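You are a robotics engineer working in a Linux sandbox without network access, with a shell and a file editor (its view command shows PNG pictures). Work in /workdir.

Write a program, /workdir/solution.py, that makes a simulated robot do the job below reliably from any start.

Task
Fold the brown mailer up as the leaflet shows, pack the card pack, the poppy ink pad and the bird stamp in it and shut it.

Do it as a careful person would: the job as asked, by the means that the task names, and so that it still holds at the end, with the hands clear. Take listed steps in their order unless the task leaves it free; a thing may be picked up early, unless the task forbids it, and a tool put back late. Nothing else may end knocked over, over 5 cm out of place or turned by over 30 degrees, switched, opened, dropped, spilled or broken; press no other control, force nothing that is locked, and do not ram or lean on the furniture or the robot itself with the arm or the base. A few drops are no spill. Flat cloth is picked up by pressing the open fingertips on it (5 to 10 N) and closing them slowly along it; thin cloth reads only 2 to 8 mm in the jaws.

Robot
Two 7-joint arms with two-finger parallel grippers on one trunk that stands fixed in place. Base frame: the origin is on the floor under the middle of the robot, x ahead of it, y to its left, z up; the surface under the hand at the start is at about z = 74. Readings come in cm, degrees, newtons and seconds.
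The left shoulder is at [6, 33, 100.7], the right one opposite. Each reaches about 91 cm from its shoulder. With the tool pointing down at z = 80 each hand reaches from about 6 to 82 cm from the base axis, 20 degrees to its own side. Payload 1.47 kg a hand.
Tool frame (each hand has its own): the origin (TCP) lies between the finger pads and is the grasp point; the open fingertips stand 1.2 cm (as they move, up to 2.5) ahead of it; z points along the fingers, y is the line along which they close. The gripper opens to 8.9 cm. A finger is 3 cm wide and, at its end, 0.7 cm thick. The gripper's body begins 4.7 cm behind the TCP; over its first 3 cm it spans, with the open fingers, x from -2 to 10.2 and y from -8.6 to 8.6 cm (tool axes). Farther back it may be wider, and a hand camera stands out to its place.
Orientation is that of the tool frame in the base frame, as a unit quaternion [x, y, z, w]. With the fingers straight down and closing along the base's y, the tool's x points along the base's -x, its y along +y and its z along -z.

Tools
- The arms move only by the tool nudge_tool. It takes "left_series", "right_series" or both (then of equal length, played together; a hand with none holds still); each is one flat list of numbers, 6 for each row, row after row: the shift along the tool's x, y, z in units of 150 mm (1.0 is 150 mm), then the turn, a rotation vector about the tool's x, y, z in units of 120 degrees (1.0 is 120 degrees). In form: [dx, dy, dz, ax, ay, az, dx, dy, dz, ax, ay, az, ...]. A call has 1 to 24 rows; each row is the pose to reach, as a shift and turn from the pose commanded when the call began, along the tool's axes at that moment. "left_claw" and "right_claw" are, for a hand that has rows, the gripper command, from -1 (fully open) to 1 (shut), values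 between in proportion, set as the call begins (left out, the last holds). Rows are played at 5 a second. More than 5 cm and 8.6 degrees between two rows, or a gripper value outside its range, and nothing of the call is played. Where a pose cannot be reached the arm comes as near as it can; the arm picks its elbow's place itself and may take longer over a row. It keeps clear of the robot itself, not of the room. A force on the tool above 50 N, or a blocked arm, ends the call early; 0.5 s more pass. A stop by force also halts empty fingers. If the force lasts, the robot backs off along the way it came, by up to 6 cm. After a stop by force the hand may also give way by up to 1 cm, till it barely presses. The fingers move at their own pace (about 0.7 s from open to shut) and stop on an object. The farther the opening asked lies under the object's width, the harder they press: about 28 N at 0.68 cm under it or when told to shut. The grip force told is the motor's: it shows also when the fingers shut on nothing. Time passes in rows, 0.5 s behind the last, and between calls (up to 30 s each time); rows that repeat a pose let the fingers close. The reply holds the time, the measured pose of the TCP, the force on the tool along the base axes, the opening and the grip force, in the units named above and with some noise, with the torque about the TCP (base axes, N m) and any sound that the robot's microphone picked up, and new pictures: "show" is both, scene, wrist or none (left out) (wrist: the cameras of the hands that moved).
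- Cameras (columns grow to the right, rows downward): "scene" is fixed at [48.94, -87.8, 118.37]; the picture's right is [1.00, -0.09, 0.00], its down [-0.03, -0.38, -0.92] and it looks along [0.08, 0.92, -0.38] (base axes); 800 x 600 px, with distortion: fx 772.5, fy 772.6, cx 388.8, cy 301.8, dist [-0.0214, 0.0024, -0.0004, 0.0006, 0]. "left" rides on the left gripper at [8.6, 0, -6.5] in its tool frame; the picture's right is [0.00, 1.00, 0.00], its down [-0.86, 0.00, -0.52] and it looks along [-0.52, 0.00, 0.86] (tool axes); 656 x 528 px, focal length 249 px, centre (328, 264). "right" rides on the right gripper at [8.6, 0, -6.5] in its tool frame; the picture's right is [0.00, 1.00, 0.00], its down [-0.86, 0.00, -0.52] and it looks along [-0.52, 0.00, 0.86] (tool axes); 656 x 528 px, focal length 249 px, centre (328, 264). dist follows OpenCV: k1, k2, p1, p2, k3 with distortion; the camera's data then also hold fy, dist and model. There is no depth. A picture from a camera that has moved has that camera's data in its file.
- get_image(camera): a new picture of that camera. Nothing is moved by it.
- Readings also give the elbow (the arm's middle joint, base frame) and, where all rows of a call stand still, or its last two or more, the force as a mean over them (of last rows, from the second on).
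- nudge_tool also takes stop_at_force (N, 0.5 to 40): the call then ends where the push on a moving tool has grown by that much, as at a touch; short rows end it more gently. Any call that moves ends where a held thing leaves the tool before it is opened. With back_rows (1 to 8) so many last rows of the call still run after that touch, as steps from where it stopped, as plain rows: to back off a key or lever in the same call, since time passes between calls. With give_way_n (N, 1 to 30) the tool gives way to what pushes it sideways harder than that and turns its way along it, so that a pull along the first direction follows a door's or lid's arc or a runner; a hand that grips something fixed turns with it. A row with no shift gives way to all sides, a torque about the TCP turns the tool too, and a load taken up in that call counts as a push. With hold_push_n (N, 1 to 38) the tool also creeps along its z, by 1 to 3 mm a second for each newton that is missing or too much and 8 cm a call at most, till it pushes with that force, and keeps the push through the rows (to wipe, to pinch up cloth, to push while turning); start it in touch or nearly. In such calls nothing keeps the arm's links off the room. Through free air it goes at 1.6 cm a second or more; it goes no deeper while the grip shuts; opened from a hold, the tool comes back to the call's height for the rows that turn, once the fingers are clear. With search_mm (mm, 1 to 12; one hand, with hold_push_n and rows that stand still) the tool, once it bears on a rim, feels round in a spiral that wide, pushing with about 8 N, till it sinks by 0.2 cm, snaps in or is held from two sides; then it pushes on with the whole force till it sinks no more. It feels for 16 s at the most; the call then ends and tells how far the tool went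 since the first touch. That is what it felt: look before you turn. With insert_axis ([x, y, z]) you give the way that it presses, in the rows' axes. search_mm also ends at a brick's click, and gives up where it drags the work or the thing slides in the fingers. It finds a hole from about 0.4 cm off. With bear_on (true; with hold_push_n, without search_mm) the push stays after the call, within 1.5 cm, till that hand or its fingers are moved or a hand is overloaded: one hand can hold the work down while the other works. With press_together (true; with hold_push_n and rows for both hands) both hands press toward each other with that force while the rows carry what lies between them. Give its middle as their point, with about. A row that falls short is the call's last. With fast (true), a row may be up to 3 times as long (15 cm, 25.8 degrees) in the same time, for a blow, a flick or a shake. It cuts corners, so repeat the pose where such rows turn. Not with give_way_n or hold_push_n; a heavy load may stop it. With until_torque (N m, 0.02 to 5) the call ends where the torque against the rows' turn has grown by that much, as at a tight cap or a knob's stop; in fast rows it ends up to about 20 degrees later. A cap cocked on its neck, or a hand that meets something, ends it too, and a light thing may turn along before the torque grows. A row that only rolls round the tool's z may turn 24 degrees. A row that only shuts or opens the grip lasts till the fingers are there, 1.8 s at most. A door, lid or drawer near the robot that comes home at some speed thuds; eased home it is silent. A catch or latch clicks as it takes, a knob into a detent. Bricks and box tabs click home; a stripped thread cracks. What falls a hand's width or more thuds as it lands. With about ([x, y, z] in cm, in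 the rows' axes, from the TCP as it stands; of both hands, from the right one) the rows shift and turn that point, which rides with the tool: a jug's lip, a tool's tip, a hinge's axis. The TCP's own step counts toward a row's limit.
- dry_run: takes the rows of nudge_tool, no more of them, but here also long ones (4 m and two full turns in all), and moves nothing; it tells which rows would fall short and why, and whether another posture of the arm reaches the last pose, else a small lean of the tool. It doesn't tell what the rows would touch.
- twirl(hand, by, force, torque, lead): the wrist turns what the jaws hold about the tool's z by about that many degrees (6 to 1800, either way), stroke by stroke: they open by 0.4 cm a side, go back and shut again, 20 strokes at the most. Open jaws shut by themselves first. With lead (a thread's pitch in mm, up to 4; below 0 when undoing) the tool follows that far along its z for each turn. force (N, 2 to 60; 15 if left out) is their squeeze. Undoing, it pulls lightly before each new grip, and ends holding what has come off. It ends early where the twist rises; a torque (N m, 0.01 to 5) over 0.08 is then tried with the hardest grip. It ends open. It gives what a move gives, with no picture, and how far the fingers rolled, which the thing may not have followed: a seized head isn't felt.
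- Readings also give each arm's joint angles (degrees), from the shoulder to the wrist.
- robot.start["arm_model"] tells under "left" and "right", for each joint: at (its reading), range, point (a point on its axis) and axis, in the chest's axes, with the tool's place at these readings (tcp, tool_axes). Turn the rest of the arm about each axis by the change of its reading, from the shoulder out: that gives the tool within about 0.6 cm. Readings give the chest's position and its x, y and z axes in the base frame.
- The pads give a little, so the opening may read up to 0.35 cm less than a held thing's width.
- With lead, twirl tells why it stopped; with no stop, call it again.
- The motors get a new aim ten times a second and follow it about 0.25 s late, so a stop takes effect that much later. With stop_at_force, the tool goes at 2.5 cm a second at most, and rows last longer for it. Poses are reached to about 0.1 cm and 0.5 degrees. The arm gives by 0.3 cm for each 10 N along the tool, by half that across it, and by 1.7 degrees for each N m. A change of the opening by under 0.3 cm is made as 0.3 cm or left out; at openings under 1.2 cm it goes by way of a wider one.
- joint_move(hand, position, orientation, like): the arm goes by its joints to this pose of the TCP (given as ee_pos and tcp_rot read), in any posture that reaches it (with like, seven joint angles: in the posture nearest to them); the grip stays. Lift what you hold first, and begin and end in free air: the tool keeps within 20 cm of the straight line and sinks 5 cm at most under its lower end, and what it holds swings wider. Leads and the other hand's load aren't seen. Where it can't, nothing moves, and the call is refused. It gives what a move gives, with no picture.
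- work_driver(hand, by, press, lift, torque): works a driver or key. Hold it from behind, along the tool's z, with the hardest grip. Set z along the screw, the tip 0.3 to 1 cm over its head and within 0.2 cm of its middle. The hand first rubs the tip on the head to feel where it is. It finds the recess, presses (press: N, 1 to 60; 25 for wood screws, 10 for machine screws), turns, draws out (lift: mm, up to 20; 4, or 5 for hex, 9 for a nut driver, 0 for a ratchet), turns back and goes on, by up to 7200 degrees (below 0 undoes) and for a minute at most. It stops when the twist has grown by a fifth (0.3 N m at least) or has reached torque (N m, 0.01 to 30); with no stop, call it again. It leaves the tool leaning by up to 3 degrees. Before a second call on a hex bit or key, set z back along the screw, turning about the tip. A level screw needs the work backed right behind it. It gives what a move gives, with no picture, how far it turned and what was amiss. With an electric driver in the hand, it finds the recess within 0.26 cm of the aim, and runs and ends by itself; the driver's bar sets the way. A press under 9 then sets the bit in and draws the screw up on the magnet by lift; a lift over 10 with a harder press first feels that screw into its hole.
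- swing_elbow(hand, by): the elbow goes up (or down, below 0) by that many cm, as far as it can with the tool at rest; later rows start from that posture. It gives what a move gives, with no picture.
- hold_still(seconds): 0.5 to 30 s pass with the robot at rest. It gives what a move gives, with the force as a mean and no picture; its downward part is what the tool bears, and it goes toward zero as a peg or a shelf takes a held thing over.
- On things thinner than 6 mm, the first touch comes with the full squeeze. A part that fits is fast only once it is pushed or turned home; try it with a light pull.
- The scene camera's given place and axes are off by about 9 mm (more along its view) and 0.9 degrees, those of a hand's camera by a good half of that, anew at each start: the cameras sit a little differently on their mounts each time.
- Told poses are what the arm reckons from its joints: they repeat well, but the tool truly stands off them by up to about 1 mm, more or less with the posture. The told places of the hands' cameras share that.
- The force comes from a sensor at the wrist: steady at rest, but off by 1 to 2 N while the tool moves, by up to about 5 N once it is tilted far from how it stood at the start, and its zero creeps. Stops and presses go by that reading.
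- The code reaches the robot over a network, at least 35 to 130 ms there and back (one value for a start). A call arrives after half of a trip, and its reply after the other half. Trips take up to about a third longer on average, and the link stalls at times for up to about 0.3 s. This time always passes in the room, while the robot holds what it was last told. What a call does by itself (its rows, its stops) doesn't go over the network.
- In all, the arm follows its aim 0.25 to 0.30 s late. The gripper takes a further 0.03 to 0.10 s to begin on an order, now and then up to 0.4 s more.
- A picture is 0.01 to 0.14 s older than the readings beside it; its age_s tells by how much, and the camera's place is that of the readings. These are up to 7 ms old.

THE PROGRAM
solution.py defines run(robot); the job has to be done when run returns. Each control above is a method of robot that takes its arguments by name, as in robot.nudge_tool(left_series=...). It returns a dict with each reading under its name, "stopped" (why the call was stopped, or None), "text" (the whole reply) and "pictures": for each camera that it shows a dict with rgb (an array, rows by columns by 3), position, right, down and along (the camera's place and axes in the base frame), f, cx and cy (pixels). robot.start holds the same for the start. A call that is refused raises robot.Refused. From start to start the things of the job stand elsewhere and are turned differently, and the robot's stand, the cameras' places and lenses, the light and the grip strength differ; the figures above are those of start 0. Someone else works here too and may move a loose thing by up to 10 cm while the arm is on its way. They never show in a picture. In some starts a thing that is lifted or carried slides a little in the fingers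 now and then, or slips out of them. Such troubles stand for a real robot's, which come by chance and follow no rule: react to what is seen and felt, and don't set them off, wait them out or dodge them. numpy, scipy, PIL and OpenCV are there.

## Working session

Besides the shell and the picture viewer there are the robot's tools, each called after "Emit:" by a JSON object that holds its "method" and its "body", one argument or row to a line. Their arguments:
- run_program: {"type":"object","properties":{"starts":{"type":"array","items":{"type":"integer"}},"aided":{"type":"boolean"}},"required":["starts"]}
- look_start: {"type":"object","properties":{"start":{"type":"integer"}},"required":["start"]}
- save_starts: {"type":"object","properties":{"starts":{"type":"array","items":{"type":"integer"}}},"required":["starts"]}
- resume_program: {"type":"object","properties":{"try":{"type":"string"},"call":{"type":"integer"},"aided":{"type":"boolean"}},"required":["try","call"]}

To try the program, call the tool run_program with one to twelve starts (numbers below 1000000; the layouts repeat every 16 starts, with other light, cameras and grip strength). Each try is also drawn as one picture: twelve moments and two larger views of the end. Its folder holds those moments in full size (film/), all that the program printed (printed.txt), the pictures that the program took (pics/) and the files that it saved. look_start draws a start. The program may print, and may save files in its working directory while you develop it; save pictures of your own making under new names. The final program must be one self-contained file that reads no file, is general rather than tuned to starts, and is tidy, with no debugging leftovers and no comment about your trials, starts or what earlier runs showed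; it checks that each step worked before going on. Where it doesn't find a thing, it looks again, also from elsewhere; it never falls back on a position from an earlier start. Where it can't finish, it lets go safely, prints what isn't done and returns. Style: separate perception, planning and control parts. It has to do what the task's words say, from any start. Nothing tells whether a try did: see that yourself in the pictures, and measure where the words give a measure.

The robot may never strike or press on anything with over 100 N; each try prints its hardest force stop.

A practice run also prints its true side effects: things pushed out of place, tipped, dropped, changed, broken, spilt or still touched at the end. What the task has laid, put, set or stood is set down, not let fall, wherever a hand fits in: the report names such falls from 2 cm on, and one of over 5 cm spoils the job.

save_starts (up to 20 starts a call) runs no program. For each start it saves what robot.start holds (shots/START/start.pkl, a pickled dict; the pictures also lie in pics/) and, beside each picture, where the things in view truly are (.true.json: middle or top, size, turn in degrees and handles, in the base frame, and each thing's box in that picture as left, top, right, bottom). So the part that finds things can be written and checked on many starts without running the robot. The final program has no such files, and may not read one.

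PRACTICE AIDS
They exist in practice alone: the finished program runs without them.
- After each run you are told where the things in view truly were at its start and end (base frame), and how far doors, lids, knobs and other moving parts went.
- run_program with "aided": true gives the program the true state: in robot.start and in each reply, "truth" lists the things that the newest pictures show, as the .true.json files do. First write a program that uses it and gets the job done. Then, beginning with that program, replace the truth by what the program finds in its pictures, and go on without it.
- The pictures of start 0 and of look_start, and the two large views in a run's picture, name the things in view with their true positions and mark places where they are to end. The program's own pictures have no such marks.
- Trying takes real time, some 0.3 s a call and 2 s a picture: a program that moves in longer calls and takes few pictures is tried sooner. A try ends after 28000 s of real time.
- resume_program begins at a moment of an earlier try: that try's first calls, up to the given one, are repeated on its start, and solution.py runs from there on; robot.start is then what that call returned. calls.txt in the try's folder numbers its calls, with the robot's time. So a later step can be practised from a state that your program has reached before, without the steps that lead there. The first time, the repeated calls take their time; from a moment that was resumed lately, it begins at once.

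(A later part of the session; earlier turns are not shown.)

```bash
cd /workdir && ls && wc -l src/*.py dev/dbg2.py && cat mk.sh
```

```text
__pycache__
dev
lg.sh
mk.sh
pics
runs
sh.sh
shots
solution.py
src
start0
util.py
v
  198 src/a_geo.py
  123 src/b_ctl.py
  361 src/c_see.py
  296 src/d_plan.py
  394 src/e_job.py
  101 dev/dbg2.py
 1473 total
#!/bin/bash
# dev build: ./mk.sh ['extra python line' ...]
cd /workdir; (cat src/a_geo.py src/c_see.py src/d_plan.py src/b_ctl.py src/e_job.py dev/dbg2.py; for l in "$@"; do echo "$l"; done) > solution.py; python3 -m py_compile solution.py
```

```bash
cd /workdir && cat src/a_geo.py src/d_plan.py src/b_ctl.py
```

```text
from itertools import product

import cv2
import numpy as np
from scipy.spatial.transform import Rotation


# ======================================================================
# Geometry
# ======================================================================

HANDS = ("left", "right")
SIDE = {"left": -1, "right": 1}
OTHER = {"left": "right", "right": "left"}
TABLE = 74.0
UP = np.array([0.0, 0.0, 1.0])
TOOL_DOWN = np.diag([-1.0, 1.0, -1.0])


def sin(degrees):
    return np.sin(np.radians(degrees))


def cos(degrees):
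    return np.cos(np.radians(degrees))


def unit(vector):
    vector = np.asarray(vector, float)
    return vector / np.linalg.norm(vector)


def turn_about(axis, degrees):
    return Rotation.from_rotvec(unit(axis) * np.radians(degrees)).as_matrix()


def angle_between(first, second):
    return np.degrees(Rotation.from_matrix(first.T @ second).magnitude())


def tip_ahead(opening):
    """How far the fingertips stand ahead of the TCP at this opening."""
    return 5.5 * np.sqrt(1 - ((opening / 2 - 0.9) / 5.5) ** 2) - 2.99


class Pose:
    """Place and axes of a tool in the base frame."""

    def __init__(self, place, axes):
        self.place = np.asarray(place, float)
        self.axes = axes

    def shifted(self, shift):
        return Pose(self.place + np.asarray(shift, float), self.axes)

    def raised(self, height):
        return self.shifted(UP * height)

    def backed(self, distance):
        return self.shifted(-distance * self.axes[:, 2])

    def turned(self, pivot, axis, degrees):
        turn = turn_about(axis, degrees)
        return Pose(pivot + turn @ (self.place - pivot), turn @ self.axes)

    def pushing(self, force):
        """The aim that makes the yielding arm push with this force from here."""
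        force = np.asarray(force, float)
        along = (force @ self.axes[:, 2]) * self.axes[:, 2]
        return self.shifted(0.045 * along + 0.09 * (force - along))

    def tip(self, opening=0.0):
        return self.place + tip_ahead(opening) * self.axes[:, 2]


class Frame:
    """Axes on the table top. For the mailer: origin under the middle of its
    floor, X to the right, Y toward the lid."""

    def __init__(self, x, y, yaw, z=TABLE):
        self.origin = np.array([x, y, z], float)
        self.yaw = yaw
        self.axes = turn_about(UP, yaw)

    def point(self, *local):
        return self.origin + self.vector(*local)

    def vector(self, *local):
        return self.axes @ np.array(local, float)

    def local(self, point):
        return (np.asarray(point) - self.origin) @ self.axes

    def hand(self, hand, tip, lean=(0, 0), spin=0, opening=0.0):
        """The pose that puts the middle of the fingertips at a local point.

        lean: degrees by which the wrist leans toward local X and Y.
        spin: 0 has the hand's camera toward -Y, 90 toward the other arm.
        """
        tilt = Rotation.from_rotvec(np.radians([-lean[1], lean[0], 0])).as_matrix()
        axes = self.axes @ tilt @ turn_about(UP, 90 - SIDE[hand] * spin) @ TOOL_DOWN
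        return Pose(self.point(*tip) - tip_ahead(opening) * axes[:, 2], axes)

    def touch(self, hand, spot, lean=(0, 0), spin=0, opening=0.0):
        """Like hand, but the height is that of the fingers' lowest corner."""
        pose = self.hand(hand, spot, lean, spin, opening)
        return pose.raised(1.5 * abs(pose.axes[2, 0]) + (opening / 2 + 0.7) * abs(pose.axes[2, 1]))


# ======================================================================
# The mailer
# ======================================================================

CARD = 0.3
HALF_LENGTH = 9.83
HALF_DEPTH = 6.15
EAR_HINGE = 9.49
WING_HINGE = 8.62
WALL = 7.25
LID_HINGE = 13.48
TUCK_HINGE = 25.38
TRAY_FLOOR = 0.4
GOODS = {"card pack": (8.5, 5.5, 1.6), "poppy ink pad": (7.0, 4.6, 1.6), "bird stamp": (5.0, 4.2, 1.8)}


def mirrored(half):
    return half + [(-x, y) for x, y in reversed(half)]


def tab(y):
    return [(24.83, y - 1.1), (25.05, y - 0.95), (25.05, y + 0.95), (24.83, y + 1.1)]


def panel_table():
    """name: (parent, point on the hinge, hinge axis, outline in the flat blank)."""
    panels = {
        "floor": (None, None, None, mirrored([(HALF_LENGTH, -HALF_DEPTH), (HALF_LENGTH, HALF_DEPTH)])),
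        "front wall": ("floor", (0, -HALF_DEPTH), (-1, 0), mirrored(
            [(0.4, -12.35), (0.85, -12.7), (1.05, -13.35), (EAR_HINGE, -13.35), (EAR_HINGE, -HALF_DEPTH)])),
        "back wall": ("floor", (0, HALF_DEPTH), (1, 0), mirrored([(EAR_HINGE, HALF_DEPTH), (EAR_HINGE, LID_HINGE)])),
        "lid": ("back wall", (0, LID_HINGE), (1, 0), mirrored([(WING_HINGE, LID_HINGE), (WING_HINGE, TUCK_HINGE)])),
        "tuck flap": ("lid", (0, TUCK_HINGE), (1, 0), mirrored(
            [(8.26, TUCK_HINGE), (8.26, 30.2), (7.95, 31.15), (7.25, 31.85), (6.3, 32.14)])),
    }
    ear = [(EAR_HINGE, 6.45), (14.8, 6.45), (15.18, 6.9), (15.18, 11.65), (12.7, 13.0), (EAR_HINGE, 13.22)]
    right = {
        "front ear": ("front wall", EAR_HINGE, [(x, -y) for x, y in reversed(ear)]),
        "back ear": ("back wall", EAR_HINGE, ear),
        "lid wing": ("lid", WING_HINGE, [(WING_HINGE, 13.7), (9.6, 13.8), (10.8, 14.2), (12, 15), (13.3, 16.3),
                                         (14.4, 17.8), (15.1, 19), (15.1, 22.5), (WING_HINGE, 24.85)]),
        "outer wall": ("floor", HALF_LENGTH, [(HALF_LENGTH, -6.25), (17.14, -6.25), (17.14, 6.25), (HALF_LENGTH, 6.25)]),
        "wall top": ("outer wall", 17.14, [(17.14, -5.9), (17.82, -5.9), (17.82, 5.9), (17.14, 5.9)]),
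        "inner wall": ("wall top", 17.82, [(17.82, -5.9), (24.83, -5.5), *tab(-3.15), *tab(3.15), (24.83, 5.5),
                                           (17.82, 5.9)]),
    }
    for hand, side in SIDE.items():
        for name, (parent, hinge, outline) in right.items():
            parent = f"{hand} {parent}" if parent in right else parent
            panels[f"{hand} {name}"] = (parent, (side * hinge, 0), (0, -side),
                                        [(side * x, y) for x, y in outline[::side]])
    return panels


PANELS = panel_table()


def fold(angles):
    """name: (turn, shift) that takes a point of the flat blank to its folded place."""
    placed = {}
    for name, (parent, hinge, axis, _) in PANELS.items():
        if parent is None:
            placed[name] = (np.eye(3), np.zeros(3))
            continue
        turn = turn_about((*axis, 0), angles.get(name, 0.0))
        pivot = np.array([*hinge, CARD / 2])
        outer, shift = placed[parent]
        placed[name] = (outer @ turn, outer @ (pivot - turn @ pivot) + shift)
    return placed


class Mailer:
    """Where the mailer stands and how far each of its creases is folded."""

    def __init__(self, frame, angles=None):
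        self.frame = frame
        self.angles = dict.fromkeys(PANELS, 0.0) | (angles or {})

    def moved(self, x=0.0, y=0.0, yaw=0.0):
        old = self.frame
        return Mailer(Frame(old.origin[0] + x, old.origin[1] + y, old.yaw + yaw), self.angles)

    def folded(self, angles):
        return Mailer(self.frame, self.angles | angles)

    def placed(self):
        """Turns and shifts that take each panel of the flat blank into the base frame."""
        turns, shifts = zip(*fold(self.angles).values())
        return self.frame.axes @ np.array(turns), np.array(shifts) @ self.frame.axes.T + self.frame.origin


# ======================================================================
# Planning: poses of the hands, mostly in the axes of the mailer (box)
# ======================================================================

POSTURES = {"left": (76, -54, -86, 110, -29, 75, -90), "right": (0, 20, 20, 115, 15, 52, -80)}
GOODS_POSTURE = (8, 0, 0, 125, 0, 30, 5)
TUCK_POSTURE = (18, 25, 6, 101, 77, 58, 67)
SEARCH_SPOTS = ((54, 15), (54, 15), (58, 28), (52, 4))
WRIST_LENGTH = 24.7
WRIST_REACH = 71.3


def blend(value, knots, table):
    return np.array([np.interp(value, knots, column) for column in np.transpose(table)])


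def pressing(pose, newtons):
    return pose.pushing(-UP * newtons)


def survey_poses(x, y):
    """Pairs of poses that show the table round this spot from four sides and heights."""
    spot = Frame(x, y, -90)
    looks = (((15, 0, 22), (30, 0), 90), ((15, -2, 18), (25, -15), 175), ((13, -5, 20), (14, 0), 10),
             ((16, 3, 7), (40, 0), 90))
    return [{hand: spot.hand(hand, (side * tip[0], *tip[1:]), (side * lean[0], lean[1]), spin)
             for hand, side in SIDE.items()} for tip, lean, spin in looks]


def watch_pose(box, hand):
    """Beside the mailer and clear of it, with the camera toward it."""
    return box.hand(hand, (SIDE[hand] * 23, -1, 14), (SIDE[hand] * 45, 0), 90)


def folding_place(bench):
    """Square to the table's edge, with the front wall standing out over it."""
    return Frame(*bench.point(bench.local((bench.origin[0], 25.5, TABLE))[0], 7.6, 0)[:2], bench.yaw)


def packing_place(bench):
    return Frame(*bench.point(bench.local((bench.origin[0], 15, TABLE))[0], 10.5, 0)[:2], bench.yaw)


def drag_pose(bench, box, hand, height):
    """A fingertip on or over one of the flat outer walls."""
    side = SIDE[hand]
    return bench.touch(hand, bench.local(box.point(side * 13.5, 0, height)) - (side * 1.4, 0, 0), (side * 25, 0), 90)


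def drag_frames(box, goal):
    """Where the fingers go to take the blank to the goal; they slip, so they go farther."""
    shift, turn = 1.2 * (goal.origin - box.origin), 1.4 * ((goal.yaw - box.yaw + 180) % 360 - 180)
    turn = np.clip(turn, -50, 50)
    count = int(max(1.3 * np.linalg.norm(shift) + 0.24 * abs(turn), 3) / 1.5) + 1
    return [Frame(*(box.origin + shift * min(1, 1.3 * share))[:2], box.yaw + turn * share)
            for share in np.linspace(0, 1, count + 1)[1:]]


def overhang_pose(box, height):
    return box.touch("left", (0, -12.3, height), opening=8.9)


def see_saw_depth(box, bench):
    """The height to which the overhang is pressed so that the lid rises."""
    lever = 10.8 - bench.local(box.origin)[1]
    return 0.15 - 0.45 * lever


def under_lid_pose(box, across, height=4.2):
    return box.hand("right", (across, 19.5, height), (70, -3), 90)


def floor_hold_pose(box, height):
    return box.touch("left", (-1, -1.3, height), opening=8.9)


def wall_hold_pose(box, height, along):
    return box.touch("left", (-15.2, along, height), (-52, 0), 90, 6)


def behind_lid_pose(box, angle, across=9.5):
    """The right fingers behind the lid, with the back wall at this angle."""
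    radius, gap = 14.5, 1.5 * abs(cos(angle)) + 0.7 * sin(angle) + CARD / 2
    lean = blend(angle, (24, 60, 90, 140), ((71, -3), (74, 12), (66, 20), (52, 12)))
    return box.hand("right", (across, HALF_DEPTH + radius * cos(angle) + gap * sin(angle),
                              CARD / 2 + radius * sin(angle) - gap * cos(angle)), lean, 90)


def front_wall_pose(box, angle, gap=0.0):
    """The right fingers against the outside of the front wall at this angle."""
    lean, spin = (25, -38), 180
    broad, _, fingers = box.hand("right", (0, 0, 0), lean, spin).axes.T @ box.axes
    radial, outside = np.array([0, -cos(angle), sin(angle)]), np.array([0, -sin(angle), -cos(angle)])
    spot = (0, -HALF_DEPTH - gap, CARD / 2) + (WALL * radial + 1.8 * fingers if angle < 50 else 5.5 * radial)
    spot[0] = -4.5
    pose = box.hand("right", spot + CARD / 2 * outside - 1.5 * broad, lean, spin)
    return pose.pushing(-box.vector(*outside) * 3.5 * min(1, angle / 15))


def front_wall_approach(box):
    return [box.hand("right", (28, -2, 20), (20, 0), 130), box.hand("right", (16, -15, 14), (5, -25), 180)]


def pinch_pose(box, hand, across=4.5, height=3.8, along=-HALF_DEPTH):
    return box.hand(hand, (SIDE[hand] * across, along, height), (SIDE[hand] * 35, 0), 90)


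def pinch_approach(box, hand):
    return [pinch_pose(box, hand, 14, 16, -7), pinch_pose(box, hand, 8.5, 9.5, -6.7)]


def ear_paths(box, hand, end):
    """Poses that reach, fold and leave an ear at the back (end 1) or the front (end -1)."""
    def pose(across, along):
        return box.hand(hand, (SIDE[hand] * across, end * along, 2.8), (SIDE[hand] * 60, 0), 90 - 10 * end)

    arc = [pose(EAR_HINGE + 0.4 + 4 * cos(angle) + CARD / 2 * sin(angle),
                HALF_DEPTH + 1.5 - 4 * sin(angle) + CARD / 2 * cos(angle)) for angle in range(0, 76, 15)]
    return ([pose(18, 9.8), pose(13.6, 9.6)], arc + [pose(10, 3), pose(8.7, 2.6), pose(7.3, 2.6), pose(6, 2.9)],
            [pose(12, 2.4), pose(18, 2.4)])


def ear_approach(box, hand):
    return box.hand(hand, (SIDE[hand] * 22, 8, 9), (SIDE[hand] * 55, 0), 80)


def ear_hold_pose(box, height, across=-EAR_HINGE):
    """The left fingers astride both left ears."""
    return box.hand("left", (across, -0.1, height))


class SideWall:
    """Poses for raising a side wall and rolling it over the ears."""

    def __init__(self, box, hand):
        self.box, self.hand, self.side = box, hand, SIDE[hand]

    def pose(self, across, height, lean, spin=0, opening=0.0):
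        return self.box.hand(self.hand, (self.side * across, -0.5, height), (self.side * lean, -3), spin, opening)

    def finger(self, which, across, height, lean, opening, spin=0):
        """Puts the inner (-1) or the outer (1) of the open fingers at this place."""
        half = which * opening / 2
        return self.pose(across - half * cos(lean), height + half * sin(lean), lean, spin, opening)

    def behind(self, angle, radius, gap, lean, spin):
        return self.pose(HALF_LENGTH + radius * cos(angle) + gap * sin(angle),
                         CARD / 2 + radius * sin(angle) - gap * cos(angle), lean, spin)

    def over(self, angle, radius, lean, spin=0, force=5):
        """Shut fingers against the wall's upper part, folded over by this angle."""
        gap = CARD / 2 + 0.7 * abs(sin(90 - angle - lean))
        pose = self.pose(HALF_LENGTH - radius * sin(angle) + gap * cos(angle),
                         7.46 + radius * cos(angle) + gap * sin(angle), lean, spin)
        return pose.pushing(self.box.vector(-self.side * cos(angle), 0, -sin(angle)) * force)

    def tipping(self, holder, pivot, degrees):
        """The other hand's pose that lifts this side of the mailer off the table."""
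        return holder.turned(self.box.point(-self.side * pivot, 0, 0), self.box.vector(0, -self.side, 0), degrees)

    def beside_path(self):
        return [self.pose(24, 11, 58, 90), self.pose(28.5, 8, 58, 90), self.pose(28, 3, 58, 90)]

    def raising_path(self):
        return [self.behind(25, 12.5, 1.5, 58, 90), self.behind(40, 12.3, 1.5, 54, 80), self.behind(55, 11.5, 1.4, 46, 60),
                self.behind(70, 10.3, 1.2, 36, 35), self.over(0, 2.1, 30, 15, force=0)]

    def creasing_path(self):
        return [self.over(20, 2.1, 29, 10), self.over(45, 2.1, 26, 5), self.over(70, 2.3, 16), self.over(90, 2.6, 5),
                self.over(108, 2.8, 0)]

    def leaving_path(self):
        return [self.over(60, 3, 10, force=0), self.pose(11, 12, 20, 10), self.pose(17, 12, 25, 15)]

    def gathering_path(self):
        start = self.finger(-1, 15.5, 12, 26, 6, 15)
        return [start, start, self.finger(-1, 11, 11, 26, 6, 10), self.finger(-1, 7, 9.8, 24, 6)]

    def rolling_path(self):
        return [self.finger(1, 10.6, 6.2, 18, 6), self.finger(1, 10.3, 5.5, 15, 6), self.finger(1, 10.2, 3, 15, 6)]

    def closing_moves(self):
        """(opening, poses) that bring the inner wall home between the fingers."""
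        return [(4.4, [self.finger(1, 10.2, 2.4, 4, 4.4)]), (3.3, [self.finger(1, 10.5, 1.9, -8, 3.3)]),
                (0, [self.pose(across, 1.6, -8, 0, opening) for across, opening in ((9.3, 2), (9.6, 1.5), (9.7, 1.5))]),
                (0, [self.pose(9.5, 1.6, 0)] * 3)]


def goods_search_poses():
    return [Frame(x, y, -90).hand("right", (0, 0, 20), (0, -25), 180) for x, y in ((49, -25), (60, -24), (42, -16), (46, -42))]


class Grasp:
    """A way for the right hand to hold one of the goods by two opposite sides. The
    wrist leans toward the camera's side and slants toward one finger."""

    def __init__(self, thing, width, spin, lean, slant):
        self.thing, self.width, self.spin, self.lean, self.slant = thing, width, spin, lean, slant

    def taking(self, height):
        frame = Frame(*self.thing.origin[:2], -90 - self.spin, self.thing.origin[2])
        return frame.touch("right", (0, -0.8 * sin(self.lean), height), (self.slant, -self.lean), 0, self.width)

    def carrying(self, frame, height):
        """Holds the thing level, with the camera toward the frame's -Y."""
        lean = max(self.lean, 0)
        return frame.touch("right", (0, -0.8 * sin(lean), height), (0, -lean), 0, self.width)


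def plan_grasp(thing, size, shoulder):
    """The most upright grasp that the right arm reaches, or None."""
    ahead, aside, _ = thing.origin - shoulder
    least_spin = 18 - np.degrees(np.arctan2(aside, ahead))
    choices = []
    for width, yaw, extra in ((size[1], thing.yaw, 0), (size[0], thing.yaw + 90, 12)):
        first = (-yaw - least_spin) % 180 + least_spin
        for spin, lean, slant in product((first, first + 180), range(-10, 26, 5), range(-9, 10, 3)):
            grasp = Grasp(thing, width, spin, lean, slant)
            pose = grasp.taking(0.3)
            spare = WRIST_REACH - np.linalg.norm(pose.place - WRIST_LENGTH * pose.axes[:, 2] - shoulder)
            if spare > 0 and width < 7.5 and -45 < spin < 300:
                cost = extra + max(lean, -2 * lean) + 2 * abs(slant) + spin / 30 + 10 * max(0, 1.5 - spare)
                choices.append((cost, grasp))
    return min(choices, key=lambda choice: choice[0])[1] if choices else None


def tuck_pose(box, angle, back_wall):
    """The right fingers pinching the tuck flap from the side, with the flap at this angle."""
    hinge, axis = WALL + TUCK_HINGE - LID_HINGE + 0.23, box.vector(1, 0, 0)
    pose = box.hand("right", (6, HALF_DEPTH, hinge + 4), (65, 0), 270)
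    return (pose.turned(box.point(0, HALF_DEPTH, hinge), axis, angle)
            .turned(box.point(0, HALF_DEPTH, CARD / 2), axis, back_wall - 90))


def tuck_approach(box):
    return [box.hand("right", (22, -2, 24), (30, 0), 130), box.hand("right", (22, 4, 30), (60, 0), 250)]


def wing_pose(box, hand, angle, gap=0.0, force=3):
    """Shut fingers against the back of a lid wing at this angle."""
    side = SIDE[hand]
    radial, back = np.array([side * cos(angle), -sin(angle), 0]), np.array([side * sin(angle), cos(angle), 0])
    lean_out, lean_back, spin = blend(angle, (0, 60, 110, 160), ((66, 12, 80), (68, 5, 86), (68, -8, 96), (62, -28, 112)))
    lean = (side * lean_out, lean_back)
    broad, thick, _ = np.abs(box.vector(*back) @ box.hand(hand, (0, 0, 0), lean, spin).axes)
    spot = (side * WING_HINGE, 7.0, 12.9) + 4.8 * radial + (CARD / 2 + gap + 1.5 * broad + 0.7 * thick) * back
    return box.hand(hand, spot, lean, spin).pushing(-box.vector(*back) * force)


def top_hold_pose(box, height):
    """The right fingers on the outer half of the right wall's top."""
    return box.hand("right", (10.05, -2, 7.63 + height), (32, 0), 180)


class Lid:
    """Poses of the left hand astride the ridge between lid and tuck flap.
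    Spots are (Y, Z) in the mailer's axes."""

    HINGE = np.array([6.2, 7.48])
    OPENING = 7.0

    def __init__(self, box):
        self.box = box

    def on_lid(self, angle, radius, gap=CARD / 2):
        return self.HINGE + radius * np.array([-sin(angle), cos(angle)]) + gap * np.array([cos(angle), sin(angle)])

    def on_flap(self, angle, flap, radius):
        return self.on_lid(angle, TUCK_HINGE - LID_HINGE, 0) + self.on_lid(angle + flap, radius) - self.HINGE

    def by_rear_finger(self, spot, lean, opening):
        return self.box.hand("left", (0, *(spot - opening / 2 * np.array([cos(lean), -sin(lean)]))), (0, lean), 270, opening)

    def by_front_finger(self, spot, angle):
        """The front finger at the spot and the rear one on the lid at this angle."""
        start, radial = self.on_lid(angle, 0), np.array([-sin(angle), cos(angle)])
        offset = np.array(spot) - start
        rear = start + radial * (offset @ radial - np.sqrt(self.OPENING ** 2 - offset @ offset + (offset @ radial) ** 2))
        return self.by_rear_finger(rear, -np.degrees(np.arctan2(rear[1] - spot[1], rear[0] - spot[0])), self.OPENING)

    def astride(self):
        return self.by_rear_finger(self.on_lid(0, 9.4, 0.9), 15, 8.9)

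    def tipping_path(self):
        return [self.by_rear_finger(self.on_lid(angle, 9.4), 15, 8.9) for angle in range(0, 36, 5)]

    def steering_path(self):
        """Brings the flap's edge in behind the front wall as the lid comes down."""
        spots = ((self.on_flap(40, 74, 4.4), 40), (self.on_flap(45, 92, 5), 45), (self.on_flap(50, 105, 5.75), 50),
                 ((-5.25, 8.7), 53), ((-5.15, 8.4), 59), ((-5.6, 8.4), 66), ((-6.2, 8.5), 76), ((-6.5, 8.6), 86))
        return [self.by_front_finger(spot, angle) for spot, angle in spots]

    def shut(self):
        return self.by_front_finger((-6.5, 8.6), 90)


# ======================================================================
# Control
# ======================================================================

class Trouble(Exception):
    """A step did not go as planned."""


def lean_and_heading(hand, axes):
    """Splits a tool's orientation into a lean from upright and a heading that
    runs on without a jump over the wrist's range."""
    across = np.cross(-UP, axes[:, 2])
    size = np.linalg.norm(across)
    lean = across / size * np.arctan2(size, -axes[2, 2]) if size > 1e-9 else np.zeros(3)
    level = Rotation.from_rotvec(-lean).as_matrix() @ axes @ TOOL_DOWN.T
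    heading = -SIDE[hand] * np.degrees(np.arctan2(level[1, 0], level[0, 0]))
    return lean, -SIDE[hand] * ((heading + 50) % 360 - 50)


def rows_through(hand, start, poses, step, swing=8.0):
    """Rows from start through the poses, no longer than step cm and swing degrees."""
    rows = []
    for goal in poses:
        lean0, heading0 = lean_and_heading(hand, start.axes)
        lean1, heading1 = lean_and_heading(hand, goal.axes)
        turn = np.hypot(np.degrees(np.linalg.norm(lean1 - lean0)), heading1 - heading0)
        count = max(1, int(np.ceil(max(np.linalg.norm(goal.place - start.place) / step, turn / swing))))
        while True:
            leg = [Pose(start.place + (goal.place - start.place) * share,
                        Rotation.from_rotvec(lean0 + (lean1 - lean0) * share).as_matrix()
                        @ turn_about(UP, heading0 + (heading1 - heading0) * share) @ TOOL_DOWN)
                   for share in np.linspace(0, 1, count + 1)]
            if max(angle_between(a.axes, b.axes) for a, b in zip(leg, leg[1:])) <= swing + 0.3:
                break
            count += 1
        rows += leg[1:]
        start = goal
    return rows


class Arms:
    """Moves the two hands through poses given in the base frame."""

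    def __init__(self, robot):
        self.robot = robot
        self.reply = robot.start
        self.aim = {hand: self.pose(hand) for hand in HANDS}

    def pose(self, hand):
        return Pose(self.reply[f"{hand}_ee_pos"], Rotation.from_quat(self.reply[f"{hand}_tcp_rot"]).as_matrix())

    def force(self, hand):
        return np.array(self.reply[f"{hand}_ft_force"], float)

    def opening(self, hand):
        return self.reply[f"{hand}_width"]

    def picture(self, camera):
        return self.call("get_image", camera=camera)["pictures"][camera]

    def call(self, name, **arguments):
        try:
            reply = getattr(self.robot, name)(**arguments)
        except self.robot.Refused as refusal:
            raise Trouble(f"the robot refused {name}: {refusal}") from refusal
        self.reply = {**self.reply, **reply}
        return reply

    def wait(self, seconds):
        self.call("hold_still", seconds=seconds)

    def move(self, paths, step=4.5, openings=None, **options):
        """Takes each hand in paths through its poses. True if a force stop that
        was asked for ended the move; any other early end raises Trouble."""
        rows = {hand: rows_through(hand, self.aim[hand], poses, step) for hand, poses in paths.items()}
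        for hand, opening in (openings or {}).items():
            options[f"{hand}_claw"] = float(np.clip(1 - 2 * opening / 8.9, -1, 1))
        while any(rows.values()):
            count = min(24, max(len(left_over) for left_over in rows.values()))
            batch = {hand: (left_over + [(left_over or [self.aim[hand]])[-1]] * count)[:count]
                     for hand, left_over in rows.items()}
            series = {f"{hand}_series": self.series(hand, poses) for hand, poses in batch.items()}
            reply = self.call("nudge_tool", **series, **options)
            short = [f"{key}: {reply[key]}" for key in reply if key.endswith("the arm can")]
            stopped = reply["stopped"] or ""
            if not stopped and not short:
                self.aim.update({hand: poses[-1] for hand, poses in batch.items()})
                rows = {hand: left_over[count:] for hand, left_over in rows.items()}
                continue
            wanted, self.aim = self.aim, {hand: self.pose(hand) for hand in HANDS}
            if "as much as was asked" in stopped:
                return True
            if "held thing" not in stopped:
                raise Trouble(stopped or short[0])
            done = int(stopped.split("row ")[1].split()[0])
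            wanted.update({hand: poses[done - 1] for hand, poses in batch.items()})
            rows = {hand: rows_through(hand, self.aim[hand], [wanted[hand]], step) + rows.get(hand, [])[done:]
                    for hand in HANDS}
        return False

    def series(self, hand, poses):
        start = self.aim[hand]
        numbers = []
        for pose in poses:
            numbers += list(start.axes.T @ (pose.place - start.place) / 15)
            numbers += list(np.degrees(Rotation.from_matrix(start.axes.T @ pose.axes).as_rotvec()) / 120)
        return [float(number) for number in numbers]

    def go(self, hand, *poses, opening=None, **options):
        return self.move({hand: poses}, openings=None if opening is None else {hand: opening}, **options)

    def grip(self, hand, opening, rows=3):
        self.go(hand, *[self.aim[hand]] * rows, opening=opening)
        return self.opening(hand)

    def take_posture(self, hand, joints, pose=None):
        """Brings the arm near this posture, with the tool at the pose or where it is."""
        pose = pose or self.aim[hand]
        self.call("joint_move", hand=hand, position=[float(v) for v in pose.place], like=[float(v) for v in joints],
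                  orientation=[float(v) for v in Rotation.from_matrix(pose.axes).as_quat()])
        self.aim[hand] = self.pose(hand)
```

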